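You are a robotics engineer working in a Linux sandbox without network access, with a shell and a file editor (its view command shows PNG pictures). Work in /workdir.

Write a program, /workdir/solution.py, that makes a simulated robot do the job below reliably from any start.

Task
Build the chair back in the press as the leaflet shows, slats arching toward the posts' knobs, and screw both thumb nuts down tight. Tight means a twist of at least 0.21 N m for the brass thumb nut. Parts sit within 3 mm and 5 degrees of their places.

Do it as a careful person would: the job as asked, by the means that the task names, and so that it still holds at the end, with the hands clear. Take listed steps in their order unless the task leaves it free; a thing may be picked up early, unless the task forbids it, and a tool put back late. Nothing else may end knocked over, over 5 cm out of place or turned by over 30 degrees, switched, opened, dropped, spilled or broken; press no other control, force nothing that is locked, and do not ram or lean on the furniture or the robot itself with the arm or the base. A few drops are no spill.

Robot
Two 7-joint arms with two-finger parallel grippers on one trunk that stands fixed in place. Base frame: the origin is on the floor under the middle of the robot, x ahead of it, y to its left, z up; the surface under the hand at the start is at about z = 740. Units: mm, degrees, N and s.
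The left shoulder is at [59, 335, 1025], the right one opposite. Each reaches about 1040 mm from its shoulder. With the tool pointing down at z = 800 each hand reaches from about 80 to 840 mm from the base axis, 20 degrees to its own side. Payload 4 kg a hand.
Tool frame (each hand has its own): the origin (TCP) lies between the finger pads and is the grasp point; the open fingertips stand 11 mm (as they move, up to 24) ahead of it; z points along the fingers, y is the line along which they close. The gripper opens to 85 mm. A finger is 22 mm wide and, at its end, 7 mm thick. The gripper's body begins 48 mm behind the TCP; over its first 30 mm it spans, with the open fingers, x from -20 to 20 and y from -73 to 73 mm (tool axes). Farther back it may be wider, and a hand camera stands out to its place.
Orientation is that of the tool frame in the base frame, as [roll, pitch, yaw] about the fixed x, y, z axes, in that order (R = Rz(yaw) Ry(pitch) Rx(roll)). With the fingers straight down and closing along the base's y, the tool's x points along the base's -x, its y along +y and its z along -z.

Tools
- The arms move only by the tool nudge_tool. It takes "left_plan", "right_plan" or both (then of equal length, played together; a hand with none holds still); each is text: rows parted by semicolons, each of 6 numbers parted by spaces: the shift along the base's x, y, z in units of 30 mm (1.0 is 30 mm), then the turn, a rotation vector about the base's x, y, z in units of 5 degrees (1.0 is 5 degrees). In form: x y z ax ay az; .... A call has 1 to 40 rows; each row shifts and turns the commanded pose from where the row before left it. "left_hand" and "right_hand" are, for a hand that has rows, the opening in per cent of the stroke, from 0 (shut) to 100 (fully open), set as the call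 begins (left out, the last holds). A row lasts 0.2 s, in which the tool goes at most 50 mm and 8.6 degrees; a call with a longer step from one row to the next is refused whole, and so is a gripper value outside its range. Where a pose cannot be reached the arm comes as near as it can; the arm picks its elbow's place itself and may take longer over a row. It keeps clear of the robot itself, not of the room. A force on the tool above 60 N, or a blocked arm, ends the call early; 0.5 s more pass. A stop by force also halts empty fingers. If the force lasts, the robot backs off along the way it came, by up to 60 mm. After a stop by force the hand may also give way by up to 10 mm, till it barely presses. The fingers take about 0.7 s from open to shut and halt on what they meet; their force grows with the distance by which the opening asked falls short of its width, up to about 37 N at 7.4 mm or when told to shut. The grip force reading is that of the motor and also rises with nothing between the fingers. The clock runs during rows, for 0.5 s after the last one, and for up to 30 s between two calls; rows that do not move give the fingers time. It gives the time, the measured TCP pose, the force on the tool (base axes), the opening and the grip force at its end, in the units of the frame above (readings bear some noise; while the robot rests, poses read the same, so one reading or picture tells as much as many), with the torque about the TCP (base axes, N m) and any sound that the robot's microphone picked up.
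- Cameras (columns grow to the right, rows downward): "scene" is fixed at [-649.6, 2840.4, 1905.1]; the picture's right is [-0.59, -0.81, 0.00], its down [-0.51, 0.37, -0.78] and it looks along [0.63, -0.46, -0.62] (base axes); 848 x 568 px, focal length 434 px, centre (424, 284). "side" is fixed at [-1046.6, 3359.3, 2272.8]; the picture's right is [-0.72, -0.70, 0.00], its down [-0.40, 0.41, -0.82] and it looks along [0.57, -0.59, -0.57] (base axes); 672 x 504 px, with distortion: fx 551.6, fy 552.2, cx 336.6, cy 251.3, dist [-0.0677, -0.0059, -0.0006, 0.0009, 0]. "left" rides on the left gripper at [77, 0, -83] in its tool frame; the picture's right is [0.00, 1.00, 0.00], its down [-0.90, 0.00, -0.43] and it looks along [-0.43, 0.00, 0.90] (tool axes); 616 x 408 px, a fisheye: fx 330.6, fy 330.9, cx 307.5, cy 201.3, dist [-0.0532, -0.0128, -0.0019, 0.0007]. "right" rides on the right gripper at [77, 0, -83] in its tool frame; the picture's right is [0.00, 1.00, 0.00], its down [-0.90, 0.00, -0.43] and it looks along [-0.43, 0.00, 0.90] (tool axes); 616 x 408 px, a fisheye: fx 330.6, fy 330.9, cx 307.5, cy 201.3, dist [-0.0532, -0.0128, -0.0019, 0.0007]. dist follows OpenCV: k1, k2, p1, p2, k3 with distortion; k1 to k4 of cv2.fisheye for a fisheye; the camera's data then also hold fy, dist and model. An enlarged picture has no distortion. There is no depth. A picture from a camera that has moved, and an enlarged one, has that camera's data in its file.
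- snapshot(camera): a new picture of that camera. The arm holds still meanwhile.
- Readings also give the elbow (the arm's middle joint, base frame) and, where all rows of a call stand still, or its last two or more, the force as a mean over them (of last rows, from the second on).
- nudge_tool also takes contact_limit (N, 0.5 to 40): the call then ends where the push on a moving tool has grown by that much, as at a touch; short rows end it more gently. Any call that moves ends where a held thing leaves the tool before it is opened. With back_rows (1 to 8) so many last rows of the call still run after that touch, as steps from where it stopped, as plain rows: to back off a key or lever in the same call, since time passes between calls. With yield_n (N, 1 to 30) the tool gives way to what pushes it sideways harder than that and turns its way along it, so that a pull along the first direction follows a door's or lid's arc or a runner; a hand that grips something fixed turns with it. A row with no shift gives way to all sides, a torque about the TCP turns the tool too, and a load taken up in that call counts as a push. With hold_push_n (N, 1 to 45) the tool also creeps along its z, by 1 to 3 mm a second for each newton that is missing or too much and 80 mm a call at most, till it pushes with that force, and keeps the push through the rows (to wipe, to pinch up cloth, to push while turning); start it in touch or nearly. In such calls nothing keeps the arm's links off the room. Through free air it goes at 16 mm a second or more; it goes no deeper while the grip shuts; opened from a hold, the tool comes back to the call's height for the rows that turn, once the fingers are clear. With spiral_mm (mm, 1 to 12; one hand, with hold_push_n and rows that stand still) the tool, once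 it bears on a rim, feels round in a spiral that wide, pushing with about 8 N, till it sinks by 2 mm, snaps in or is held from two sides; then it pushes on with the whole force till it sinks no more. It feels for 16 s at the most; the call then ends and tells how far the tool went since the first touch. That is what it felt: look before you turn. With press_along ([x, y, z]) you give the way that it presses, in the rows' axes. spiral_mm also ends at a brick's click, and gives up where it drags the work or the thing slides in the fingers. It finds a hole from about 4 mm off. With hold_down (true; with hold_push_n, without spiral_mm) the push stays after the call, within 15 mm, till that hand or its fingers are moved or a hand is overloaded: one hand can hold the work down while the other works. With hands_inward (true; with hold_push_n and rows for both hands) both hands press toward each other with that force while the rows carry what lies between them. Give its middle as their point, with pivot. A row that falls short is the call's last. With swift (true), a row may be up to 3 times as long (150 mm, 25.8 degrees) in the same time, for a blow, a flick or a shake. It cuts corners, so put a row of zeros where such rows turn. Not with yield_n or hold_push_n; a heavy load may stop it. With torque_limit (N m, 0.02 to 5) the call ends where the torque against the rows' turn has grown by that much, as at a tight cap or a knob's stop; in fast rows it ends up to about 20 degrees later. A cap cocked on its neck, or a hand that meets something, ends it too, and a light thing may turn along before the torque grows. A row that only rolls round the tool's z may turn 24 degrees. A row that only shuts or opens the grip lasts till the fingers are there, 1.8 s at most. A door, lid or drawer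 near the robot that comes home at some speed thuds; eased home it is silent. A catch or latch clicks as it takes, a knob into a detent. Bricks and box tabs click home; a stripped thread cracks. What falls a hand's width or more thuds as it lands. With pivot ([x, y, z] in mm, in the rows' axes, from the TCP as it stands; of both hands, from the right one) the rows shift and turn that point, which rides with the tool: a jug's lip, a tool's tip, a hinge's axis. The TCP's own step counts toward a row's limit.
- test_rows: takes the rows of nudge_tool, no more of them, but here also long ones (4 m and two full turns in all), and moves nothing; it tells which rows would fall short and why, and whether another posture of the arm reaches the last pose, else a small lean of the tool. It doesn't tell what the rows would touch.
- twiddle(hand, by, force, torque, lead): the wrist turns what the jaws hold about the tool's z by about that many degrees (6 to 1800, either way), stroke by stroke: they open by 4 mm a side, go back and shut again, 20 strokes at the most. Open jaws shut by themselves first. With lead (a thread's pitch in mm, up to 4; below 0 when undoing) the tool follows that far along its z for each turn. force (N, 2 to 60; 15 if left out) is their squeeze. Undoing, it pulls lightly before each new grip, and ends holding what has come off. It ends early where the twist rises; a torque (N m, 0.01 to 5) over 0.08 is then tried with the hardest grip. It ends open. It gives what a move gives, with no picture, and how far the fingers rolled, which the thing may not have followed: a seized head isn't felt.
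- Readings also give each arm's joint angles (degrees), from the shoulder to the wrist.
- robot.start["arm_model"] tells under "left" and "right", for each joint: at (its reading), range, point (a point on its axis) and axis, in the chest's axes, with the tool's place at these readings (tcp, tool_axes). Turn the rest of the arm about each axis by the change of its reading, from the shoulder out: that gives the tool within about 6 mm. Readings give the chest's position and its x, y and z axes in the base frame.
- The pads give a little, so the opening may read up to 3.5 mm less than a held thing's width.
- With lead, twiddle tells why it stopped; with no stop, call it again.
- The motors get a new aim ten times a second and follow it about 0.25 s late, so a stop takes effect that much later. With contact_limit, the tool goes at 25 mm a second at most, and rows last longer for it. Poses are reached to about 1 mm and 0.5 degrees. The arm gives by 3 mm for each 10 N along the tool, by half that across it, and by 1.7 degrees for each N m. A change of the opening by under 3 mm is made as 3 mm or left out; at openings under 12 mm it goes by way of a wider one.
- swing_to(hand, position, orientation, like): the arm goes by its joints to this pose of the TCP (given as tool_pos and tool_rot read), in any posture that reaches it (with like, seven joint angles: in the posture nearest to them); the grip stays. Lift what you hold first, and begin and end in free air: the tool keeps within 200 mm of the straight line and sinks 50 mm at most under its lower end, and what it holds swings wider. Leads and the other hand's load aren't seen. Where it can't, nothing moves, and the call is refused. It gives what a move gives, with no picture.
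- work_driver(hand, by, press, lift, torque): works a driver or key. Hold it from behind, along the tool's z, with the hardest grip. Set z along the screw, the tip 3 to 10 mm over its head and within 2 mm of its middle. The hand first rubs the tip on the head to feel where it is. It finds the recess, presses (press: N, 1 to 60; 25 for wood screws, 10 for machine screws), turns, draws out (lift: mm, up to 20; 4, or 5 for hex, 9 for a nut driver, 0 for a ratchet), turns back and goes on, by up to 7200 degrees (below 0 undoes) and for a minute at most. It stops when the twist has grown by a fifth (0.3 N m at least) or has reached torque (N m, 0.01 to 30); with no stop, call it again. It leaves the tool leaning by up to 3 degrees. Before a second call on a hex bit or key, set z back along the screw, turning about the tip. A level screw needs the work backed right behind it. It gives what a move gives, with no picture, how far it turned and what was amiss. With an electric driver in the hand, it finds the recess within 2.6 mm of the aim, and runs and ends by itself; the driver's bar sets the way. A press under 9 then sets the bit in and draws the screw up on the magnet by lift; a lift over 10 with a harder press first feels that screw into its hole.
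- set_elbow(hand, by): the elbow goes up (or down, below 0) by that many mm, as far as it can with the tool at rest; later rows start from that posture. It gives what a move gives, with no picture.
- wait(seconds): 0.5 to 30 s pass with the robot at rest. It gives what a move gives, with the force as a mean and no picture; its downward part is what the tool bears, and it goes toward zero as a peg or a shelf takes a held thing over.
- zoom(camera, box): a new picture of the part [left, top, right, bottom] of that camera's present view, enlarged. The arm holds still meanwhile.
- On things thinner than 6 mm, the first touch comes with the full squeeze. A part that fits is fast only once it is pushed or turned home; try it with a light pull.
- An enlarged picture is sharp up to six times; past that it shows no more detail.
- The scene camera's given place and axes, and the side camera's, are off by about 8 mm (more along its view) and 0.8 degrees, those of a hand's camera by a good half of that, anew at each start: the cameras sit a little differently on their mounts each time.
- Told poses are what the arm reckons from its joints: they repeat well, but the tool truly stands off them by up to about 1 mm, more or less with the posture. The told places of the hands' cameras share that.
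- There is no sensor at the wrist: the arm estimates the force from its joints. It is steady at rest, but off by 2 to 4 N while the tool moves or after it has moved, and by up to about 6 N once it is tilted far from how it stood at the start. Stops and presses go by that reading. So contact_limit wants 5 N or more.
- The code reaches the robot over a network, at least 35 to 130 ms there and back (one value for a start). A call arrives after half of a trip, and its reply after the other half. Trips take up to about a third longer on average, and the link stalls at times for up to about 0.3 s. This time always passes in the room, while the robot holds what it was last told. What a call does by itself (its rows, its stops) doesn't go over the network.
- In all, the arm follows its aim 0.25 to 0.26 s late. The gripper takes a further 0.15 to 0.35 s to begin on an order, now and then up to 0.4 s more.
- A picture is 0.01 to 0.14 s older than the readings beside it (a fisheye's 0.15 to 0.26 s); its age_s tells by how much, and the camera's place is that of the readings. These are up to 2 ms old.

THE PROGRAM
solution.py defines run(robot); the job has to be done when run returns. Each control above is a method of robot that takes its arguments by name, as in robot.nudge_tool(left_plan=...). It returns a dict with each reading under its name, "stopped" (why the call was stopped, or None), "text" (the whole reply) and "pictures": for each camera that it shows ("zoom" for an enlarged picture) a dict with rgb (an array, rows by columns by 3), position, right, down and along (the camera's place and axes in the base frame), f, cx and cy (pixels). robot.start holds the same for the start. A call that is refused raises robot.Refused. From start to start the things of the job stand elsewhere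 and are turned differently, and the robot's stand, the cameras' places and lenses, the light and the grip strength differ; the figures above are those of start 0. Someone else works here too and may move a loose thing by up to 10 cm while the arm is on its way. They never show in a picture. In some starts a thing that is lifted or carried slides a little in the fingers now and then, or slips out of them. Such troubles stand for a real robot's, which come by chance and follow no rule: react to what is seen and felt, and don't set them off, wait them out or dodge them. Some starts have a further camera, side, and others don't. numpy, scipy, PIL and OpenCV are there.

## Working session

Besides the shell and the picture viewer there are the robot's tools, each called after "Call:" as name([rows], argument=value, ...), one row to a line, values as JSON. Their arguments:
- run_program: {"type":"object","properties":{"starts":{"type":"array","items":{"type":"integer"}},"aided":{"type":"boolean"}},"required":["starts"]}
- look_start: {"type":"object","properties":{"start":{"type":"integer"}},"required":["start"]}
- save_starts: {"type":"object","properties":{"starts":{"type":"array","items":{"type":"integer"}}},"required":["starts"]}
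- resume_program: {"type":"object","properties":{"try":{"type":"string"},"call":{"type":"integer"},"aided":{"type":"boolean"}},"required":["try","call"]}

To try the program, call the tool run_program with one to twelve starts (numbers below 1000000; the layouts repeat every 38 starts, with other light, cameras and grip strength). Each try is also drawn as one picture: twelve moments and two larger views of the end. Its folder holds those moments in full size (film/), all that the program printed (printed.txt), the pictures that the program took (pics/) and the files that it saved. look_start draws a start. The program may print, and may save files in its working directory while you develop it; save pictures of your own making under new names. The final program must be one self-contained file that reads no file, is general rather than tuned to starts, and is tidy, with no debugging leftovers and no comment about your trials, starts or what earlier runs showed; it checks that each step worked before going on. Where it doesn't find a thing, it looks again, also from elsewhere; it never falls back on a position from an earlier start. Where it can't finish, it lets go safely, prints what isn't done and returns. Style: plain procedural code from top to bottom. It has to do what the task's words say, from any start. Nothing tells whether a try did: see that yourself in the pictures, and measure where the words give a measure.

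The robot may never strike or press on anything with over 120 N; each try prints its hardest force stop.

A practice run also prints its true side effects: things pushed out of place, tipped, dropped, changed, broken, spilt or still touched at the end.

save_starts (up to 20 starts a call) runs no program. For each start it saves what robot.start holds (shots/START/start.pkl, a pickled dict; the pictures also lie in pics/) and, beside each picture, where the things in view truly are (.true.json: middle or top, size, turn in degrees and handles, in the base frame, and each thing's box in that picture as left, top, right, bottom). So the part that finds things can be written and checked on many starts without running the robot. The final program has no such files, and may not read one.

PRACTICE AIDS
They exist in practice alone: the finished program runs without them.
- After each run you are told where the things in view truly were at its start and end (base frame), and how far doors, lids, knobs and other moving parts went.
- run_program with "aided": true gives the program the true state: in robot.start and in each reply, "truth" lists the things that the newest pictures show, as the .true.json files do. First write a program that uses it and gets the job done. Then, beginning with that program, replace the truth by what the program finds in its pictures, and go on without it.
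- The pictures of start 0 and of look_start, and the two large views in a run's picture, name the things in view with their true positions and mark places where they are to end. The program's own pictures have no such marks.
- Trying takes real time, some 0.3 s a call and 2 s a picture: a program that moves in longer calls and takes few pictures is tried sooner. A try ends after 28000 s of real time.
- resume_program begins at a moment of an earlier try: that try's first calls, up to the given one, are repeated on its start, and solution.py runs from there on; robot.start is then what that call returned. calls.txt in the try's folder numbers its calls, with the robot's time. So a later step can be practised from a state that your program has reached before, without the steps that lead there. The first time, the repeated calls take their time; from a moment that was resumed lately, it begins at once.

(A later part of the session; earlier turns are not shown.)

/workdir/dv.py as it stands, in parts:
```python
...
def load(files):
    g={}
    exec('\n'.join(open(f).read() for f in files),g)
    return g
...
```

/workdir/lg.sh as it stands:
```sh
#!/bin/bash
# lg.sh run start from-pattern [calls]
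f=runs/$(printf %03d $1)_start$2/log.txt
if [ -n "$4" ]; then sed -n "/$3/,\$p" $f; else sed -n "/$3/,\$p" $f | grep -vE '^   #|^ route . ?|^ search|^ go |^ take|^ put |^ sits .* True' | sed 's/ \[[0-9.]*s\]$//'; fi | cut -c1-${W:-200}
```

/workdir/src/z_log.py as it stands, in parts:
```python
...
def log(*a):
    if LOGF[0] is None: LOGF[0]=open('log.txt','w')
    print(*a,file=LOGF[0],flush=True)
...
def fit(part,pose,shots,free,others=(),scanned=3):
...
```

```bash
cd /workdir; for s in 41 42 44 45 47 48 50 51 52 54 56 58; do echo "--- $s"; grep -nE '^=== |STOP|heard|!! (take|put|go|screw|search) |sits .* False' runs/031_start$s/log.txt | awk '/===/{k=$2; next} {print k": "$0}' | sed -E 's/ F \[.*\] w / w /; s/J \[[^]]*\]//; s/; the commanded pose is now the measured one//' | grep -v 'touch' | cut -c1-210 | head -14; done
```

```text
--- 41
slat: 261:   #171 202s nudge r [695.9, -135.3, 941.3] [-179.9, -35.3, 0.5] w 26.0  {'contact_limit': 8} STOP stopped in row 5 (right hand): the force on the tool changed by as much as was asked; the commanded p
slat: 263: sits slat 0 False [ 0.3  0.8 12.2  0.1  0.3  0.4] [0.0s]
slat: 322:   #214 260s nudge l [695.6, -74.6, 940.9] [179.8, -35.4, 0.6] w 26.0  {'contact_limit': 8} STOP stopped in row 5 (left hand): the force on the tool changed by as much as was asked; the commanded pose
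slat: 325: sits slat 2 False [ 0.5 -0.2 11.3 -0.1  0.5  0.5] [0.0s]
post: 418:   #282 342s nudge l [703.0, 20.1, 940.3] [-179.6, -40.3, -89.7] w 28.0  {'contact_limit': 8} STOP stopped in row 4 (left hand): the force on the tool changed by as much as was asked; the commanded po
post: 420: sits post 0 False [ 0.8 -0.   8.1 -2.8 -0.4  0.5] [0.0s]
post: 422:   #287 349s nudge l [704.0, 20.3, 940.4] [-179.3, -40.4, -89.8] w 28.0  {'contact_limit': 8} STOP stopped in row 3 (left hand): the force on the tool changed by as much as was asked; the commanded po
post: 424: sits post 0 False [ 2.2  0.3  7.9 -2.8 -0.6  0.6] [0.0s]
post: 426:   #292 356s nudge l [705.4, 20.8, 940.2] [-179.2, -40.5, -89.9] w 28.0  {'contact_limit': 8} STOP stopped in row 3 (left hand): the force on the tool changed by as much as was asked; the commanded po
post: 428: sits post 0 False [ 3.3  0.8  7.9 -2.8 -0.7  0.6] [0.0s]
--- 42
rung: 154:  !! put raised Trouble('cannot make out how the rung sits in the hand')
rung: 256:   #165 198s swing l [582.5, 391.6, 1073.7] [178.3, -34.1, 22.9] w 0.0   STOP heard: thud | stopped (left hand): the held thing left the tool
rung: 257:  !! go raised Trouble('stopped (left hand): the held thing left the tool')
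rung: 258:  !! put raised Trouble('stopped (left hand): the held thing left the tool')
rung: 267:  !! search raised Trouble('DEV no outline')
rung: 272:  !! search raised Trouble('DEV no outline')
rung: 277:  !! search raised Trouble('DEV no outline')
rung: 282:  !! search raised Trouble('DEV no outline')
rung: 287:  !! search raised Trouble('DEV no outline')
rung: 292:  !! search raised Trouble('DEV no outline')
--- 44
bar: 559:   #365 456s swing r [543.3, -46.1, 839.1] [177.2, 30.1, -92.9] w 0.0   STOP stopped (right hand): the held thing left the tool
bar: 560:  !! go raised Trouble('stopped (right hand): the held thing left the tool')
bar: 561:  !! put raised Trouble('stopped (right hand): the held thing left the tool')
bar: 616:  !! put raised Trouble('cannot make out how the bar sits in the hand')
nut: 772:   #508 656s nudge l [646.4, 202.8, 1003.2] [-180.0, -29.7, -15.0] w 31.0  {'contact_limit': 8} STOP stopped in row 5 (left hand): the force on the tool changed by as much as was asked; the commanded p
nut: 898:   #599 854s nudge r [647.7, -281.8, 1016.9] [179.9, -23.1, 14.8] w 31.0  {'contact_limit': 8} STOP stopped in row 4 (right hand): the force on the tool changed by as much as was asked; the commanded p
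nut: 900: sits nut 1 False [ 1.1 -0.5 12.1 -0.4  1.2 -0.3] [0.0s]
--- 45
slat: 272:   #174 211s nudge l [742.2, -135.4, 940.1] [-179.5, -45.8, -0.3] w 25.9  {'contact_limit': 8} STOP stopped in row 6 (left hand): the force on the tool changed by as much as was asked; the commanded p
slat: 274: sits slat 2 False [ 1.1  0.  10.9  0.3  0.6 -0.2] [0.0s]
slat: 289: sits slat 2 False [ 1.3 -0.1 11.1 -0.1  0.5  0.3] [0.0s]
slat: 301: sits slat 2 False [ 1.  -0.7 11.2 -0.2  0.5 -0. ] [0.0s]
slat: 313: sits slat 2 False [ 1.3 -0.9 12.  -0.1  0.   0.3] [0.0s]
slat: 315:  !! put raised Trouble('the slat would not go into its place')
slat: 324:   #216 257s nudge l [721.4, 367.4, 908.0] [-179.4, -45.4, -9.6] w 25.9  {'contact_limit': 8} STOP stopped in row 11 (left hand): the force on the tool changed by as much as was asked; the commanded p
slat: 338:  !! take raised Lost(array([728.93, 370.08, 818.29]), 'the slat is not where it was')
slat: 344:  !! search raised Trouble('DEV no outline')
slat: 349:  !! search raised Trouble('DEV no outline')
slat: 354:  !! search raised Trouble('DEV no outline')
slat: 359:  !! search raised Trouble('DEV no outline')
slat: 364:  !! search raised Trouble('DEV no outline')
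--- 47
slat: 270:   #176 216s nudge l [646.5, -184.6, 940.4] [179.9, -44.3, 0.2] w 26.0  {'contact_limit': 8} STOP stopped in row 5 (left hand): the force on the tool changed by as much as was asked; the commanded pos
slat: 272: sits slat 2 False [-0.7  0.3 12.4  0.1  0.7  0.1] [0.0s]
slat: 282:   #186 224s nudge l [646.0, -185.9, 939.7] [179.8, -45.8, 0.2] w 26.0  {'contact_limit': 13} STOP stopped in row 6 (left hand): the force on the tool changed by as much as was asked; the commanded po
slat: 284: sits slat 2 False [ 0.4 -0.4 12.8 -0.1  1.3 -0.2] [0.0s]
slat: 374:   #247 296s nudge l [650.7, -63.2, 942.6] [-179.9, -24.9, 0.1] w 26.0  {'contact_limit': 8} STOP stopped in row 5 (left hand): the force on the tool changed by as much as was asked; the commanded pos
slat: 376: sits slat 0 False [-0.4  0.2 12.7  0.2  0.7  0.1] [0.0s]
post: 436:   #293 356s nudge r [653.9, -35.3, 948.2] [179.2, -30.0, 90.9] w 28.1  {'contact_limit': 8} STOP stopped in row 4 (right hand): the force on the tool changed by as much as was asked; the commanded po
post: 438: sits post 1 False [ 1.   2.6 13.2 -4.4 -0.7  0.5] [0.0s]
post: 440:   #298 363s nudge r [654.8, -35.6, 947.9] [179.2, -30.2, 90.9] w 28.1  {'contact_limit': 8} STOP stopped in row 4 (right hand): the force on the tool changed by as much as was asked; the commanded po
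post: 442: sits post 1 False [ 2.1  2.3 13.6 -4.8 -0.7  0.5] [0.0s]
post: 444:   #303 370s nudge r [655.6, -36.0, 948.1] [178.9, -30.3, 91.0] w 28.1  {'contact_limit': 8} STOP stopped in row 4 (right hand): the force on the tool changed by as much as was asked; the commanded po
post: 446: sits post 1 False [ 2.8  2.  13.8 -4.8 -0.9  0.5] [0.0s]
post: 462:   #320 393s nudge r [655.5, -37.3, 949.4] [179.1, -34.6, 90.3] w 28.1  {'contact_limit': 13} STOP stopped in row 4 (right hand): the force on the tool changed by as much as was asked; the commanded p
post: 464: sits post 1 False [ 2.9  1.4 13.5  0.  -0.7 -0.2] [0.0s]
--- 48
post: 92:   #60 84s swing l [600.0, 225.1, 946.5] [161.8, -11.6, -53.0] w 28.1   STOP stopped (left hand): the force on the tool passed its limit at 60 N (the readings are from after the stop)
post: 93:  !! go raised Trouble('stopped (left hand): the force on the tool passed its limit at 60 N (the readings are from after the stop)')
post: 94:  !! put raised Trouble('stopped (left hand): the force on the tool passed its limit at 60 N (the readings are from after the stop)')
post: 102:   #66 99s nudge l [390.8, 43.9, 771.0] [180.0, -9.9, 90.6] w 28.1  {'contact_limit': 8} STOP stopped in row 11 (left hand): the force on the tool changed by as much as was asked; the commanded pose n
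slat: 309:   #204 282s nudge l [654.3, -130.8, 928.8] [179.6, -30.4, -89.8] w 6.0  {'contact_limit': 8} STOP stopped in row 5 (left hand): the force on the tool changed by as much as was asked; the commanded po
slat: 311: sits slat 2 False [ 0.8  1.  11.3  0.2  0.4 -0.1] [0.0s]
slat: 363:   #240 322s nudge l [653.3, -72.9, 933.8] [-179.7, -28.1, -90.2] w 6.0  {'contact_limit': 8} STOP stopped in row 5 (left hand): the force on the tool changed by as much as was asked; the commanded po
slat: 365: sits slat 1 False [ 0.4  0.  12.3  0.5 -0.2 -0. ] [0.0s]
post: 467:   #313 410s nudge l [653.6, 21.8, 942.9] [-179.7, -30.7, -90.2] w 28.1  {'contact_limit': 8} STOP stopped in row 4 (left hand): the force on the tool changed by as much as was asked; the commanded po
post: 470: sits post 0 False [ 0.7  0.1  8.  -2.2 -0.1 -0.1] [0.0s]
post: 472:   #318 418s nudge l [654.0, 21.4, 942.9] [-179.5, -30.7, -90.3] w 28.1  {'contact_limit': 8} STOP stopped in row 3 (left hand): the force on the tool changed by as much as was asked; the commanded po
post: 474: sits post 0 False [ 1.1 -0.2  7.9 -2.2 -0.3 -0.1] [0.0s]
post: 476:   #323 425s nudge l [654.6, 20.7, 942.7] [-179.4, -30.7, -90.4] w 28.1  {'contact_limit': 8} STOP stopped in row 3 (left hand): the force on the tool changed by as much as was asked; the commanded po
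post: 479: sits post 0 False [ 1.6 -0.7  7.8 -2.3 -0.3 -0.1] [0.0s]
--- 50
slat: 268:   #175 234s nudge l [647.7, -185.0, 942.0] [-180.0, -34.9, -0.1] w 26.1  {'contact_limit': 8} STOP stopped in row 5 (left hand): the force on the tool changed by as much as was asked; the commanded p
slat: 270: sits slat 2 False [ 0.3  0.1 11.9  0.   0.5 -0.3] [0.0s]
saddle: 472:   #315 422s swing r [468.5, -341.7, 827.9] [-180.0, -18.2, -94.0] w 6.4   STOP stopped (right hand): the held thing left the tool
saddle: 473:  !! go raised Trouble('stopped (right hand): the held thing left the tool')
saddle: 474:  !! put raised Trouble('stopped (right hand): the held thing left the tool')
saddle: 507:   #336 457s nudge r [653.7, -155.4, 960.8] [179.9, -18.4, 90.1] w 49.9  {'contact_limit': 8} STOP stopped in row 4 (right hand): the force on the tool changed by as much as was asked; the commanded
saddle: 510: sits saddle 1 False [ 0.5  0.2 10.5  0.7 -0.1  0.1] [0.0s]
saddle: 517:   #343 463s nudge r [654.5, -154.9, 960.5] [179.5, -17.7, 90.1] w 49.9  {'contact_limit': 13} STOP stopped in row 5 (right hand): the force on the tool changed by as much as was asked; the commande
saddle: 520: sits saddle 1 False [ 1.2  0.4 10.1 -0.1 -0.5 -0. ] [0.0s]
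saddle: 530: sits saddle 1 False [ 1.7 -0.1  9.8 -0.3 -0.6 -0.3] [0.0s]
saddle: 541: sits saddle 1 False [ 2.1  0.5  9.8 -0.2 -0.8 -0.2] [0.0s]
saddle: 543:  !! put raised Trouble('the saddle would not go into its place')
saddle: 547:   #363 489s swing r [450.7, -427.3, 808.3] [-179.0, -16.5, -95.6] w 31.6   STOP stopped (right hand): the held thing left the tool
saddle: 548:  !! go raised Trouble('stopped (right hand): the held thing left the tool')
--- 51
slat: 273:   #181 236s nudge l [602.5, -182.7, 930.7] [-179.7, -27.9, -90.1] w 6.1  {'contact_limit': 8} STOP stopped in row 5 (left hand): the force on the tool changed by as much as was asked; the commanded p
slat: 275: sits slat 2 False [ 1.2  0.6 11.3  0.6  0.2  0.3] [0.0s]
slat: 371:   #247 314s nudge l [603.2, -60.7, 935.0] [179.5, -17.1, -89.6] w 6.1  {'contact_limit': 8} STOP stopped in row 4 (left hand): the force on the tool changed by as much as was asked; the commanded pos
slat: 373: sits slat 0 False [ 0.3  4.1 13.2  2.3  0.8  0.5] [0.0s]
slat: 386:   #259 325s nudge l [602.3, -62.4, 933.8] [-179.2, -20.1, -90.5] w 6.1  {'contact_limit': 13} STOP stopped in row 6 (left hand): the force on the tool changed by as much as was asked; the commanded p
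slat: 388: sits slat 0 False [ 0.9 -0.1 11.9  0.5 -0.1 -0. ] [0.0s]
bar: 567:   #387 504s nudge r [602.4, -43.3, 1016.9] [179.9, -19.6, 90.3] w 30.0  {'contact_limit': 8} STOP stopped in row 4 (right hand): the force on the tool changed by as much as was asked; the commanded po
bar: 570: sits bar False [-0.2  0.6 41.4  0.3 -0.1  0.1] [0.0s]
nut: 801:   #546 826s nudge r [604.6, -280.1, 1015.6] [180.0, -6.0, 14.9] w 30.9  {'contact_limit': 8} STOP stopped in row 5 (right hand): the force on the tool changed by as much as was asked; the commanded po
nut: 803: sits nut 0 False [ 2.5  0.1 11.   0.6 -2.2 -0. ] [0.0s]
--- 52
slat: 355:   #234 299s nudge r [703.4, -22.6, 927.6] [179.8, -49.4, 90.4] w 6.0  {'contact_limit': 8} STOP stopped in row 5 (right hand): the force on the tool changed by as much as was asked; the commanded pos
slat: 357: sits slat 1 False [ 0.1  0.7 11.8  0.   0.2  0.3] [0.0s]
slat: 366:   #243 306s nudge r [702.9, -22.8, 927.6] [178.7, -50.2, 91.2] w 6.0  {'contact_limit': 13} STOP stopped in row 6 (right hand): the force on the tool changed by as much as was asked; the commanded po
slat: 369: sits slat 1 False [ 0.2  0.9 12.  -0.1 -0.3  0.1] [0.0s]
slat: 385: sits slat 1 False [ 0.9 -0.5 10.3 -0.3 -0.6 -0.2] [0.0s]
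slat: 402: sits slat 1 False [ 0.6 -1.3 12.3 -2.5 -0.4  0.5] [0.0s]
slat: 404:  !! put raised Trouble('the slat would not go into its place')
slat: 414:   #277 346s nudge r [508.7, 354.2, 893.4] [-179.9, -50.6, 90.7] w 6.0  {'contact_limit': 8} STOP stopped in row 11 (right hand): the force on the tool changed by as much as was asked; the commanded p
slat: 430:  !! take raised Lost(array([507.59, 356.97, 818.35]), 'the slat is not where it was')
slat: 436:  !! search raised Trouble('DEV no outline')
slat: 442:  !! search raised Trouble('DEV no outline')
slat: 447:  !! search raised Trouble('DEV no outline')
slat: 449:  !! search raised Trouble('DEV no outline')
slat: 451:  !! search raised Trouble('DEV no outline')
--- 54
slat: 270:   #173 207s nudge l [604.1, -182.0, 928.3] [179.8, -30.1, -90.0] w 6.0  {'contact_limit': 8} STOP stopped in row 5 (left hand): the force on the tool changed by as much as was asked; the commanded po
slat: 272: sits slat 1 False [ 0.1  0.3 11.5  0.1  0.4 -0.1] [0.0s]
slat: 285:   #185 217s nudge l [603.9, -182.0, 927.9] [-179.8, -30.7, -89.6] w 6.0  {'contact_limit': 13} STOP stopped in row 6 (left hand): the force on the tool changed by as much as was asked; the commanded 
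slat: 287: sits slat 1 False [ 0.5  0.7 10.8  0.4  0.1  0.3] [0.0s]
--- 56
slat: 274:   #179 219s nudge r [747.3, -235.3, 940.3] [179.8, -35.4, 0.0] w 26.1  {'contact_limit': 8} STOP stopped in row 6 (right hand): the force on the tool changed by as much as was asked; the commanded po
slat: 276: sits slat 0 False [ 1.2  0.5 11.3  0.1  1.3 -0.1] [0.0s]
slat: 375:   #248 321s nudge l [741.5, -116.3, 939.4] [180.0, -45.2, -0.3] w 26.1  {'contact_limit': 8} STOP stopped in row 6 (left hand): the force on the tool changed by as much as was asked; the commanded po
slat: 377: sits slat 2 False [ 0.3  0.  11.   0.1  0.3  0.1] [0.0s]
post: 436:   #293 380s nudge r [754.4, -96.6, 942.8] [178.8, -50.9, 90.4] w 28.1  {'contact_limit': 8} STOP stopped in row 4 (right hand): the force on the tool changed by as much as was asked; the commanded po
post: 438: sits post 0 False [ 1.3 -0.5 10.9  3.1 -0.7 -0.5] [0.0s]
post: 440:   #298 388s nudge r [755.4, -96.9, 942.7] [178.4, -51.1, 90.5] w 28.1  {'contact_limit': 8} STOP stopped in row 4 (right hand): the force on the tool changed by as much as was asked; the commanded po
post: 442: sits post 0 False [ 2.2 -0.8 10.8  3.4 -0.9 -0.6] [0.0s]
post: 444:   #303 394s nudge r [755.1, -96.3, 940.4] [178.5, -51.0, 90.7] w 28.1  {'contact_limit': 8} STOP stopped in row 4 (right hand): the force on the tool changed by as much as was asked; the commanded po
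post: 446: sits post 0 False [ 1.9 -0.3  8.6  3.  -0.8 -0.4] [0.0s]
post: 465: sits post 0 False [ 1.3 -0.1  8.2  3.1 -0.3 -0.2] [0.0s]
post: 469: sits post 0 False [ 1.2 -0.2  8.1  3.1 -0.3 -0.1] [0.0s]
post: 473: sits post 0 False [ 1.4  0.1  8.2  3.1 -0.3 -0.2] [0.0s]
--- 58
rung: 178: sits rung 1 False [ 0.1  1.1 -8.6 -0.5 -1.6  0. ] [0.0s]
rung: 230:   #149 173s nudge l [752.1, 172.6, 932.9] [179.9, -25.3, -15.0] w 10.8  {'contact_limit': 8} STOP stopped in row 4 (left hand): the force on the tool changed by as much as was asked; the commanded po
post: 403:   #265 342s nudge l [756.9, 20.6, 942.1] [-179.7, -50.7, -90.4] w 27.9  {'contact_limit': 8} STOP stopped in row 4 (left hand): the force on the tool changed by as much as was asked; the commanded po
post: 406: sits post 0 False [ 3.4 -0.1 12.   3.6 -0.2 -0. ] [0.0s]
post: 408:   #270 349s nudge l [757.2, 20.2, 941.8] [-179.5, -50.9, -90.6] w 27.9  {'contact_limit': 8} STOP stopped in row 4 (left hand): the force on the tool changed by as much as was asked; the commanded po
post: 410: sits post 0 False [ 3.6 -0.5 11.9  3.7 -0.2 -0.2] [0.0s]
post: 412:   #275 356s nudge l [757.4, 19.8, 941.6] [-179.8, -51.0, -90.4] w 27.9  {'contact_limit': 8} STOP stopped in row 4 (left hand): the force on the tool changed by as much as was asked; the commanded po
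post: 414: sits post 0 False [ 3.9 -0.8 11.6  3.8  0.  -0.3] [0.0s]
saddle: 447:   #304 393s nudge r [789.1, -389.7, 790.3] [179.9, -9.8, 0.0] w 0.0  {'contact_limit': 5} STOP stopped in row 6 (right hand): the force on the tool changed by as much as was asked; the commanded po
saddle: 451:  !! take raised Lost(array([ 789.15, -361.65,  797.59]), 'the saddle lies where it cannot be gripped')
saddle: 469:   #317 412s nudge r [623.9, -381.8, 788.5] [-179.9, -0.2, 0.2] w 0.0  {'contact_limit': 5} STOP stopped in row 6 (right hand): the force on the tool changed by as much as was asked; the commanded p
saddle: 473:  !! take raised Lost(array([ 623.37, -353.75,  796.22]), 'the saddle lies where it cannot be gripped')
saddle: 495:  !! take raised Lost(array([ 790.76, -344.08,  797.59]), 'the saddle lies where it cannot be gripped')
saddle: 518:  !! take raised Lost(array([ 785.61, -327.71,  797.59]), 'the saddle lies where it cannot be gripped')
```

```bash
cd /workdir && cat fv.py; cat dv.py | head -40; python3 - <<'EOF'
import pickle,glob
s=pickle.load(open(sorted(glob.glob('runs/031_start41/shot28*.pkl'))[0],'rb'))
print(s.keys()); print(s['truth'][2])
EOF
```

```text
from dv import *
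import numpy as np, cv2
g=env(); globals().update(g)
np.set_printoptions(precision=2,suppress=True,linewidth=170)
def rundir(r):
    return r if '/' in r else glob.glob('runs/%s_start%s'%(r.split(':')[0].zfill(3),r.split(':')[1]))[0]
_cache={}
def getfit(r,n):
    d=rundir(r); F=pickle.load(open(f'{d}/fit{n}.pkl','rb'))
    un=lambda p: PARTS[p] if isinstance(p,str) else p
    F['kind']=F['part'] if isinstance(F['part'],str) else None
    F['part']=un(F['part']); F['others']=[(un(p),q) for p,q in F['others']]
    sh=[]
    for c,told,arms in F['shots']:
        k=f'{d}/shot{c}.pkl'
        if k not in _cache:
            if len(_cache)>40: _cache.clear()
            _cache[k]=retone(pickle.load(open(k,'rb')))
        sh.append(dict(_cache[k],told=told,arms=arms))
    F['shots']=sh; MOUNT_ERROR.update(F['mount']); return F
def refit(F): return fit(F['part'],F['pose'],F['shots'],F['free'],F['others'],F['scanned'])
def overlay(F,pose=None,width=0.35,gam=1.0):
    pose=F['result'][0] if pose is None else pose; ims=[]
    for s in F['shots']:
        im=(255*(s['rgb'][...,::-1]/255.)**gam).astype(np.uint8).copy()
        p=edge_profiles(F['part'],pose,s,F['others'],2.5)
        if p:
            way,w=pull_of(p,np.zeros(len(p['local'])),width)
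            for u,k in zip(p['pixels'],w): cv2.circle(im,(int(u[0]*16),int(u[1]*16)),20,(255,0,0) if k>.6 else (0,200,0) if k>.3 else (0,0,255),-1,cv2.LINE_AA,4)
        ims.append(im)
    return ims
if __name__=='__main__':
    ims=[]
    for a in sys.argv[1:]:
        r,n=a.rsplit(':',1); raw=n.endswith('r'); F=getfit(r,n.rstrip('r')); ims+=[s['rgb'][...,::-1] for s in F['shots']] if raw else overlay(F)
    sheet(ims,min(3,len(ims)),sc=1 if len(ims)<7 else .8)
import pickle,glob,sys,os
def load(files):
    g={}
    exec('\n'.join(open(f).read() for f in files),g)
    return g
def draw(g,shot,things,sc=1,others=(),gam=.8):
    import numpy as np,cv2
    im=(255*(shot['rgb'][...,::-1]/255.)**gam).astype(np.uint8)
    im=cv2.resize(im,None,fx=sc,fy=sc,interpolation=cv2.INTER_CUBIC)
    for k,(part,pose) in enumerate(things):
        idx=g['visible_edges'](part,pose,shot,[t for j,t in enumerate(things) if j!=k]+list(others))[0]
        uv=(g['project'](shot,g['apply'](pose,part['points'][idx]))+.5)*sc-.5
        for u in uv: cv2.circle(im,(int(u[0]*16),int(u[1]*16)),int(12*max(1,sc*.6)),(255,0,0) if k%2==0 else (0,200,0),-1,cv2.LINE_AA,4)
    return im
def sheet(ims,cols,name='v/a.png',sc=1):
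    import numpy as np,cv2
    h=max(i.shape[0] for i in ims); w=max(i.shape[1] for i in ims)
    ims=[np.pad(i,((0,h-i.shape[0]),(0,w-i.shape[1]),(0,0))) for i in ims]
    while len(ims)%cols: ims.append(ims[0]*0)
    m=np.vstack([np.hstack(ims[i:i+cols]) for i in range(0,len(ims),cols)])
    if sc!=1: m=cv2.resize(m,None,fx=sc,fy=sc,interpolation=cv2.INTER_AREA)
    cv2.imwrite(name,m)
def env():
    return load(sorted(f for f in glob.glob('src/*.py') if 'z_log' not in f)+['devtruth.py'])
def retone(s):
    import numpy as np,cv2
    return dict(s,tone=np.log(cv2.GaussianBlur(s["rgb"].astype(np.float32), (0, 0), 0.6) + 25.0))
dict_keys(['position', 'right', 'down', 'along', 'f', 'cx', 'cy', 'age_s', 'rgb', 'hand', 'told', 'size', 'tool', 'arms', 'call', 'truth'])
{'name': 'short oak rung', 'centre': [703.0, 170.0, 851.0], 'size': [13.0, 13.0, 138.0], 'yaw': -90.0, 'tilt': 0, 'foot_top_z': [782.0, 920.0]}
```

```bash
cd /workdir && W=200 ./lg.sh 31 41 'goal (.* 920' 1 | sed -E 's/J \[[^]]*\]//; s/STOP.*/STOP/' | grep -v route | sed -n '14,62p'
```

```text
   #265 316s nudge l [522.6, 32.4, 800.3] [180.0, -39.9, -90.5] F [-0.1, 1.2, 1.3] T [0.05, 0.13, -0.08] w 44.0   
   #266 319s nudge l [522.1, 3.6, 766.3] [180.0, -39.9, -90.5] F [-1.1, -0.9, -1.4] T [0.0, 0.04, 0.11] w 44.0  {'contact_limit': 10} 
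   #267 321s nudge l [522.2, 3.7, 766.3] [-179.9, -39.9, -90.5] F [-0.8, -0.9, -0.7] T [0.08, 0.0, 0.13] w 28.0  {'left_hand': 0.0} 
   #268 322s nudge l [521.9, 3.9, 816.8] [180.0, -39.9, -90.4] F [-0.2, -0.7, -3.6] T [-0.08, 0.13, -0.08] w 28.0   
 take  [16.4s]
   #269 324s swing l [571.0, -3.4, 872.9] [177.6, -34.4, -87.5] F [-0.2, -0.1, -4.1] T [-0.2, 0.14, -0.1] w 28.0   
   #270 326s swing l [670.7, 20.8, 990.5] [179.9, -39.8, -89.9] F [-0.9, -0.2, -2.8] T [-0.1, -0.07, -0.06] w 28.0   
   #271 327s nudge l [670.6, 20.8, 990.4] [179.9, -39.8, -89.9] F [-0.9, -0.1, -2.8] T [-0.1, -0.08, -0.06] w 28.0   
 go left [5.1s]
   #272 329s swing r [479.5, -223.1, 1041.8] [-149.1, 3.4, -77.4] F [1.2, 0.4, -0.7] T [0.17, 0.13, -0.01] w 84.8   
   #273 330s nudge r [479.6, -223.2, 1041.8] [-149.2, 3.4, -77.4] F [1.3, 0.6, -0.5] T [0.15, 0.17, -0.02] w 84.8   
 look_at right True cost 0.4 [2.4s]
  fit84 bearings post 0 ll sure 0.69 ev 125 moved [-0.9  1.3 -0.2  0.   0.   0.1] -> (701.7 3.6 905.8 y0.1 t0.0)  [0.1s]
  fit85 bearings post 0 r sure 0.64 ev 235 moved [ 0.4 -0.1  0.4  0.   0.   0. ] -> (703.6 -189.3 909.0 y0.0 t0.0)  [0.1s]
  fit86 measure_hold post 0 llr sure 0.64 ev 113 moved [-0.7  1.1 -0.8 -0.  -0.  -0.2] -> (669.9 4.1 977.6 y-90.1 t179.9) true post d[-1.1  0.1 -0.4] y-90.0 t180 [0.1s]
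   #277 332s nudge l [702.5, 21.0, 965.3] [179.9, -39.8, -89.9] F [-0.7, 1.1, -2.3] T [-0.11, 0.06, -0.06] w 28.0   
   #278 333s nudge l [701.7, 20.3, 966.4] [179.9, -39.8, -89.9] F [0.3, 0.0, -3.2] T [-0.05, 0.18, -0.19] w 28.0   
   #279 334s nudge l [702.5, 20.5, 966.1] [-179.6, -40.2, -89.7] F [-0.8, -0.3, -2.8] T [-0.01, 0.02, -0.06] w 28.0   
   #280 335s nudge l [702.4, 20.5, 946.3] [-179.7, -40.2, -89.6] F [-0.3, -1.8, -1.7] T [0.27, 0.09, -0.09] w 28.0   
   #281 340s nudge l [702.8, 20.8, 942.8] [179.9, -40.2, -89.3] F [0.8, 1.1, -1.7] T [-0.13, 0.08, -0.07] w 28.0   
   #282 342s nudge l [703.0, 20.1, 940.3] [-179.6, -40.3, -89.7] F [-0.8, -0.2, -2.4] T [-0.09, -0.03, 0.11] w 28.0  {'contact_limit': 8} STOP
  fit87 measure_hold post 0 llr sure 0.70 ev 130 moved [-0.1  0.3  0.3 -2.5 -0.1  0.2] -> (702.5 3.6 928.0 y-89.4 t177.2) true post d[-1.5 -0.4 -0. ] y-89.0 t177 [0.1s]
 sits post 0 False [ 0.8 -0.   8.1 -2.8 -0.4  0.5] [0.0s]
   #286 348s nudge l [702.9, 20.5, 940.2] [-179.5, -40.3, -89.7] F [-1.2, -1.3, 2.8] T [0.06, -0.02, 0.0] w 28.0   
   #287 349s nudge l [704.0, 20.3, 940.4] [-179.3, -40.4, -89.8] F [-1.2, 1.3, -0.2] T [-0.19, -0.01, 0.02] w 28.0  {'contact_limit': 8} STOP
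  fit88 measure_hold post 0 llr sure 0.70 ev 131 moved [ 0.3  0.1 -0.3  0.1 -0.  -0. ] -> (703.8 3.9 927.8 y-89.4 t177.1) true post d[-1.2 -0.1 -0.2] y-89.0 t177 [0.1s]
 sits post 0 False [ 2.2  0.3  7.9 -2.8 -0.6  0.6] [0.0s]
   #291 355s nudge l [703.9, 20.5, 940.3] [-179.2, -40.5, -89.9] F [-0.9, 1.8, 2.0] T [-0.31, -0.07, -0.06] w 28.0   
   #292 356s nudge l [705.4, 20.8, 940.2] [-179.2, -40.5, -89.9] F [-1.4, -1.1, 0.5] T [-0.02, -0.08, 0.0] w 28.0  {'contact_limit': 8} STOP
  fit89 measure_hold post 0 llr sure 0.70 ev 131 moved [-0.3  0.   0.1  0.1 -0.   0.1] -> (705.0 4.4 927.7 y-89.3 t177.1) true post d[-1.   0.4 -0.3] y-89.0 t177 [0.1s]
 sits post 0 False [ 3.3  0.8  7.9 -2.8 -0.7  0.6] [0.0s]
   #296 362s nudge l [705.1, 20.4, 956.5] [-179.1, -40.5, -89.9] F [-0.7, 0.2, -3.6] T [-0.1, 0.06, 0.01] w 28.0   
   #297 363s nudge l [705.3, 20.2, 966.4] [-179.0, -40.4, -89.9] F [0.9, 0.0, -3.9] T [-0.15, 0.13, -0.12] w 28.0   
   #298 364s nudge l [670.9, 18.3, 991.9] [179.8, -37.6, -90.0] F [-0.9, 1.3, -2.1] T [-0.07, -0.06, -0.08] w 28.0   
   #299 367s swing r [496.9, -155.5, 1087.2] [-175.8, 47.1, -143.4] F [-0.7, 0.3, 0.4] T [0.25, 0.08, -0.04] w 84.8   
   #300 368s nudge r [496.9, -155.5, 1087.1] [-175.7, 47.0, -143.3] F [-0.7, 0.2, 0.0] T [0.27, 0.04, -0.03] w 84.8   
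 look_at right True cost 0.3 [3.0s]
  fit90 bearings post 0 ll sure 0.70 ev 133 moved [-0.8  1.4 -0.3  0.   0.   0.1] -> (701.7 3.7 905.7 y0.1 t0.0)  [0.2s]
  fit91 bearings post 0 r sure 0.69 ev 231 moved [0.5 0.3 0.  0.  0.  0.2] -> (703.7 -188.9 908.6 y0.2 t0.0)  [0.2s]
  fit92 measure_hold post 0 llr sure 0.68 ev 135 moved [ 0.3 -0.1  0.1  0.1 -0.1 -0. ] -> (670.5 2.2 978.5 y-90.1 t179.8) true post d[-1.5  0.2 -0.5] y-90.0 t180 [0.1s]
   #304 370s nudge l [701.4, 19.3, 966.2] [179.8, -37.6, -89.6] F [-1.7, -0.2, -2.3] T [-0.14, -0.13, 0.01] w 28.0   
   #305 371s nudge l [702.2, 20.0, 965.4] [179.8, -37.7, -89.6] F [-3.0, 0.8, -2.7] T [-0.28, -0.24, 0.16] w 28.0   
   #306 372s nudge l [702.4, 19.3, 966.1] [-179.9, -38.0, -90.3] F [-0.9, 0.5, -3.0] T [-0.15, 0.02, 0.02] w 28.0   
   #307 373s nudge l [702.9, 19.4, 948.2] [-179.9, -38.0, -90.3] F [-0.5, -1.2, -1.2] T [0.17, 0.03, 0.07] w 28.0   
   #308 379s nudge l [702.4, 19.2, 943.4] [-179.9, -38.0, -90.3] F [0.2, 1.3, -2.9] T [-0.25, 0.1, -0.09] w 28.0   
   #309 380s nudge l [702.3, 19.1, 933.0] [-179.9, -38.0, -90.3] F [-1.0, -0.1, 1.9] T [0.25, -0.09, 0.04] w 28.0  {'contact_limit': 13} 
  fit93 measure_hold post 0 llr sure 0.66 ev 132 moved [-0.1  0.1  0.2  0.3 -0.   0. ] -> (701.6 3.3 920.0 y-90.2 t179.8) true post d[-1.4  0.3  0. ] y-90.0 t180 [0.1s]
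 sits post 0 True [-0.1 -0.4  0.3  0.1 -0.2 -0.3] [0.0s]
   #313 382s nudge l [702.3, 19.1, 933.1] [-179.9, -38.0, -90.3] F [-0.9, 0.0, 2.2] T [0.23, -0.07, 0.02] w 43.5  {'left_hand': 51.76} 
```

```bash
cd /workdir && for s in 41 47 48 56 58; do grep -B1 'sits post . False' runs/031_start$s/log.txt | grep fit | head -1 | cut -c1-150; done; cat > stk.py <<'EOF'
import pickle,glob,sys,re
for d in sys.argv[1:]:
    L=open(d+'/log.txt').read().split('\n'); on=False; print(d)
    for l in L:
        if l.startswith('=== '): on=' 920.0' in l
        m=re.match(r'  fit(\d+) (measure_hold|put) post',l)
        if on and m:
            F=pickle.load(open(f'{d}/fit{m[1]}.pkl','rb')); T={}
            for c,_,_ in F['shots']:
                for t in pickle.load(open(f'{d}/shot{c}.pkl','rb'))['truth'] or []:
                    if 'rung' in t['name'] or 'slat' in t['name']: T[round(t['centre'][1]/10)]=t
            print(m[1],'z%.0f'%F['result'][0][2,3],' '.join('%s(%d %d %d t%d)'%(t['name'][-4],*t['centre'],t['tilt']) for k,t in sorted(T.items())))
EOF
python3 stk.py runs/031_start{41,47,48,56,58}
```

```text
  fit87 measure_hold post 0 llr sure 0.70 ev 130 moved [-0.1  0.3  0.3 -2.5 -0.1  0.2] -> (702.5 3.6 928.0 y-89.4 t177.2) true post d[-1.5 -0.4 -0. ] 
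  fit95 measure_hold post 1 rrl sure 0.65 ev 92 moved [-0.2  0.9  2.  -4.5 -0.1  0.1] -> (654.4 -43.8 933.3 y-89.5 t175.5) true post d[0.4 0.2 0.3] y-
  fit94 measure_hold post 0 llr sure 0.53 ev 107 moved [ 0.   0.1  0.2 -1.8  0.1 -0.1] -> (654.9 3.7 928.0 y-90.2 t177.8) true post d[ 0.9 -0.3  1. ] 
  fit89 measure_hold post 0 rrl sure 0.77 ev 127 moved [-0.2 -0.3 -0.9  2.4  0.  -0.2] -> (754.7 -98.5 930.8 y-90.6 t176.9) true post d[ 0.7 -0.5 -0.2
  fit90 measure_hold post 0 llr sure 0.58 ev 119 moved [ 1.9  1.  -0.4  4.4  0.1 -0.3] -> (758.9 2.7 932.0 y-90.2 t176.4) true post d[ 1.9 -1.3  1. ] 
runs/031_start41
86 z978 s(703 -142 851 t0) s(703 -82 851 t0) s(703 -22 851 t0) r(703 49 851 t0) r(703 110 851 t0) r(703 170 851 t0)
87 z928 s(703 -143 851 t1) s(704 -82 851 t1) s(704 -21 851 t1) r(703 50 851 t0) r(703 110 851 t0) r(703 170 851 t0)
88 z928 s(703 -142 851 t1) s(704 -82 851 t1) s(704 -21 851 t1) r(704 50 851 t1) r(703 110 851 t1) r(703 170 851 t0)
89 z928 s(704 -142 851 t1) s(705 -81 851 t2) s(705 -21 851 t2) r(704 50 851 t1) r(704 110 851 t1) r(704 170 851 t1)
92 z979 s(703 -142 851 t0) s(703 -82 851 t0) s(703 -22 851 t0) r(703 49 851 t0) r(703 109 851 t0) r(703 169 851 t0)
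93 z920 s(703 -141 851 t0) s(703 -81 851 t0) s(703 -21 851 t0) r(703 50 851 t0) r(703 110 851 t0) r(703 170 851 t0)
94 z920 s(703 -142 851 t0) s(703 -82 851 t0) s(703 -22 851 t0) r(703 49 851 t0) r(703 109 851 t0) r(703 169 851 t0)
runs/031_start47
93 z977 s(653 -191 851 t0) s(653 -131 851 t0) s(653 -71 851 t0) r(653 0 851 t0) r(653 60 851 t0) r(653 120 851 t0)
94 z977 s(653 -191 851 t0) s(653 -131 851 t0) s(653 -71 851 t0) r(653 0 851 t0) r(653 60 851 t0) r(653 120 851 t0)
95 z933 s(653 -191 851 t0) s(653 -131 851 t0) s(652 -70 851 t1) r(653 1 851 t1) r(653 61 851 t1) r(653 121 851 t1)
96 z934 s(653 -191 851 t0) s(653 -131 851 t0) s(653 -70 851 t1) r(654 1 851 t1) r(654 61 851 t1) r(654 121 851 t1)
97 z934 s(653 -191 851 t0) s(653 -131 851 t0) s(653 -70 851 t1) r(654 1 851 t1) r(654 61 851 t1) r(654 121 851 t1)
100 z977 s(653 -191 851 t0) s(653 -131 851 t0) s(653 -71 851 t0) r(653 0 851 t0) r(653 60 851 t0) r(654 120 851 t0)
101 z934 s(653 -191 851 t0) s(653 -131 851 t0) s(655 -71 851 t2) r(655 -1 851 t2) r(654 60 851 t1) r(653 120 851 t0)
102 z934 s(653 -191 851 t0) s(654 -131 851 t0) s(655 -71 851 t2) r(655 0 851 t2) r(655 60 851 t1) r(653 120 851 t0)
103 z933 s(654 -191 851 t1) s(654 -131 851 t1) s(656 -72 851 t2) r(655 -1 851 t2) r(655 59 851 t2) r(653 120 851 t0)
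106 z978 s(653 -191 851 t0) s(653 -131 851 t0) s(653 -71 851 t0) r(653 0 851 t0) r(653 60 851 t0) r(653 120 851 t0)
107 z978 s(653 -191 851 t0) s(653 -131 851 t0) s(653 -71 851 t0) r(653 0 851 t0) r(653 60 851 t0) r(653 120 851 t0)
108 z928 s(654 -190 851 t1) s(654 -130 851 t1) s(654 -70 851 t1) r(654 1 851 t1) r(655 59 851 t2) r(653 120 851 t0)
109 z928 s(654 -190 851 t1) s(654 -130 851 t1) s(654 -70 851 t1) r(654 1 851 t1) r(655 59 851 t2) r(653 120 851 t0)
110 z927 s(654 -191 851 t0) s(654 -131 851 t1) s(654 -71 851 t1) r(654 0 851 t1) r(655 59 851 t2) r(653 120 851 t0)
111 z927 s(654 -191 851 t0) s(654 -131 851 t1) s(654 -71 851 t1) r(654 0 851 t1) r(655 59 851 t2) r(653 120 851 t0)
112 z927 s(654 -190 851 t1) s(654 -130 851 t1) s(654 -71 851 t1) r(654 0 851 t1) r(655 59 851 t2) r(653 120 851 t0)
113 z927 s(654 -190 851 t1) s(654 -130 851 t1) s(654 -71 851 t1) r(654 0 851 t1) r(655 59 851 t2) r(653 120 851 t0)
116 z979 s(653 -191 851 t0) s(653 -131 851 t0) s(653 -71 851 t0) r(653 0 851 t0) r(653 60 851 t0) r(653 120 851 t0)
117 z979 s(653 -191 851 t0) s(653 -131 851 t0) s(653 -71 851 t0) r(653 0 851 t0) r(653 60 851 t0) r(653 120 851 t0)
118 z932 s(654 -189 851 t1) s(654 -130 851 t1) s(655 -70 851 t2) r(655 1 851 t1) r(653 60 851 t0) r(654 121 851 t1)
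119 z932 s(654 -189 851 t1) s(654 -130 851 t1) s(655 -70 851 t2) r(655 1 851 t1) r(653 60 851 t0) r(654 121 851 t1)
120 z931 s(654 -190 851 t1) s(654 -130 851 t1) s(655 -70 851 t2) r(655 1 851 t2) r(653 60 851 t0) r(654 121 851 t1)
121 z931 s(654 -190 851 t1) s(654 -130 851 t1) s(655 -70 851 t2) r(655 1 851 t2) r(654 61 851 t0) r(654 121 851 t1)
126 z981 s(653 -191 851 t0) s(653 -131 851 t0) s(653 -71 851 t0) r(653 0 851 t0) r(653 60 851 t0) r(653 120 851 t0)
127 z920 s(653 -191 851 t0) s(653 -131 851 t0) s(653 -71 851 t0) r(653 0 851 t0) r(653 60 851 t0) r(653 120 851 t0)
128 z920 s(653 -191 851 t0) s(653 -131 851 t0) s(653 -71 851 t0) r(653 0 851 t0) r(653 60 851 t0) r(653 120 851 t0)
runs/031_start48
91 z978 s(653 -141 851 t0) s(653 -81 851 t0) s(653 -21 851 t0) r(653 50 851 t0) r(653 110 851 t0) r(653 170 851 t0)
92 z978 s(653 -141 851 t0) s(653 -81 851 t0) s(653 -21 851 t0) r(653 50 851 t0) r(653 110 851 t0) r(653 170 851 t0)
93 z928 s(653 -142 851 t1) s(653 -81 851 t0) s(653 -21 851 t0) r(653 50 851 t0) r(653 110 851 t0) r(653 171 851 t0)
94 z928 s(653 -142 851 t1) s(653 -81 851 t0) s(653 -21 851 t0) r(653 50 851 t0) r(653 110 851 t0) r(653 171 851 t0)
95 z928 s(654 -142 851 t1) s(653 -81 851 t1) s(653 -21 851 t1) r(653 50 851 t1) r(653 110 851 t1) r(654 170 851 t1)
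96 z928 s(654 -142 851 t2) s(654 -81 851 t1) s(654 -21 851 t1) r(654 50 851 t1) r(654 110 851 t1) r(654 170 851 t1)
97 z928 s(654 -142 851 t2) s(654 -81 851 t1) s(654 -21 851 t1) r(654 50 851 t1) r(654 110 851 t1) r(654 170 851 t1)
100 z978 s(653 -141 851 t0) s(653 -81 851 t0) s(653 -21 851 t0) r(653 50 851 t0) r(653 110 851 t0) r(653 170 851 t0)
101 z920 s(653 -141 851 t0) s(653 -81 851 t0) s(653 -21 851 t0) r(653 50 851 t0) r(653 110 851 t0) r(652 170 851 t0)
102 z920 s(653 -141 851 t0) s(653 -81 851 t0) s(653 -21 851 t0) r(653 50 851 t0) r(653 110 851 t0) r(652 170 851 t0)
103 z921 s(653 -141 851 t0) s(653 -81 851 t0) s(653 -21 851 t0) r(653 50 851 t0) r(653 110 851 t0) r(652 170 851 t0)
runs/031_start56
88 z978 s(753 -241 851 t0) s(753 -182 851 t0) s(753 -122 851 t0) r(753 -50 851 t0) r(753 10 851 t0) r(753 69 851 t0)
89 z931 s(753 -241 851 t0) s(753 -181 851 t0) s(754 -121 851 t1) r(754 -49 851 t2) r(753 10 851 t0) r(753 70 851 t0)
90 z931 s(753 -241 851 t1) s(754 -181 851 t1) s(754 -121 851 t1) r(754 -49 851 t2) r(753 10 851 t0) r(753 70 851 t0)
91 z928 s(754 -241 851 t1) s(754 -181 851 t1) s(754 -121 851 t1) r(754 -50 851 t1) r(753 10 851 t0) r(753 70 851 t0)
94 z978 s(753 -240 851 t0) s(753 -181 851 t0) s(753 -121 851 t0) r(753 -50 851 t0) r(753 10 851 t0) r(753 70 851 t0)
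95 z978 s(753 -240 851 t0) s(753 -181 851 t0) s(753 -121 851 t0) r(753 -50 851 t0) r(753 10 851 t0) r(753 70 851 t0)
96 z928 s(753 -241 851 t0) s(754 -181 851 t0) s(754 -121 851 t0) r(754 -50 851 t1) r(753 11 851 t1) r(753 70 851 t0)
97 z928 s(753 -241 851 t0) s(753 -181 851 t0) s(754 -121 851 t0) r(754 -50 851 t1) r(753 11 851 t1) r(753 70 851 t0)
98 z928 s(753 -241 851 t0) s(754 -181 851 t0) s(754 -121 851 t1) r(754 -50 851 t1) r(753 11 851 t1) r(753 70 851 t0)
101 z979 s(753 -241 851 t0) s(753 -180 851 t0) s(753 -121 851 t0) r(753 -50 851 t0) r(753 10 851 t0) r(753 70 851 t0)
102 z979 s(753 -241 851 t0) s(753 -180 851 t0) s(753 -121 851 t0) r(753 -50 851 t0) r(753 10 851 t0) r(753 70 851 t0)
103 z920 s(753 -241 851 t1) s(753 -181 851 t1) s(753 -121 851 t1) r(753 -50 851 t0) r(753 10 851 t1) r(753 70 851 t1)
104 z920 s(753 -241 851 t0) s(753 -181 851 t0) s(753 -121 851 t0) r(753 -50 851 t0) r(753 10 851 t0) r(753 70 851 t0)
runs/031_start58
88 z979 s(753 -141 851 t0) s(753 -81 851 t0) s(753 -21 851 t0) r(753 50 851 t0) r(753 110 851 t0) r(951 175 747 t91)
89 z934 s(755 -140 851 t2) s(755 -80 851 t2) s(755 -20 851 t2) r(754 50 851 t0) r(753 110 851 t0) r(951 175 747 t91)
90 z932 s(755 -140 851 t2) s(755 -80 851 t2) s(755 -20 851 t2) r(754 50 851 t0) r(753 110 851 t0) r(951 175 747 t91)
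91 z932 s(755 -140 851 t2) s(755 -80 851 t2) s(755 -20 851 t2) r(754 50 851 t1) r(753 110 851 t0) r(951 175 747 t91)
92 z932 s(755 -140 851 t2) s(755 -81 851 t2) s(755 -21 851 t2) r(754 50 851 t1) r(753 110 851 t0) r(951 175 747 t91)
95 z978 s(752 -176 839 t41) s(753 -81 851 t0) s(753 -21 851 t0) r(753 50 851 t0) r(753 110 851 t0) r(951 175 747 t91)
96 z921 s(752 -176 839 t41) s(753 -81 851 t0) s(753 -21 851 t0) r(753 50 851 t0) r(754 111 851 t0) r(951 175 747 t91)
97 z921 s(752 -176 839 t41) s(753 -81 851 t0) s(753 -21 851 t0) r(753 50 851 t0) r(754 110 851 t0) r(951 175 747 t91)
```

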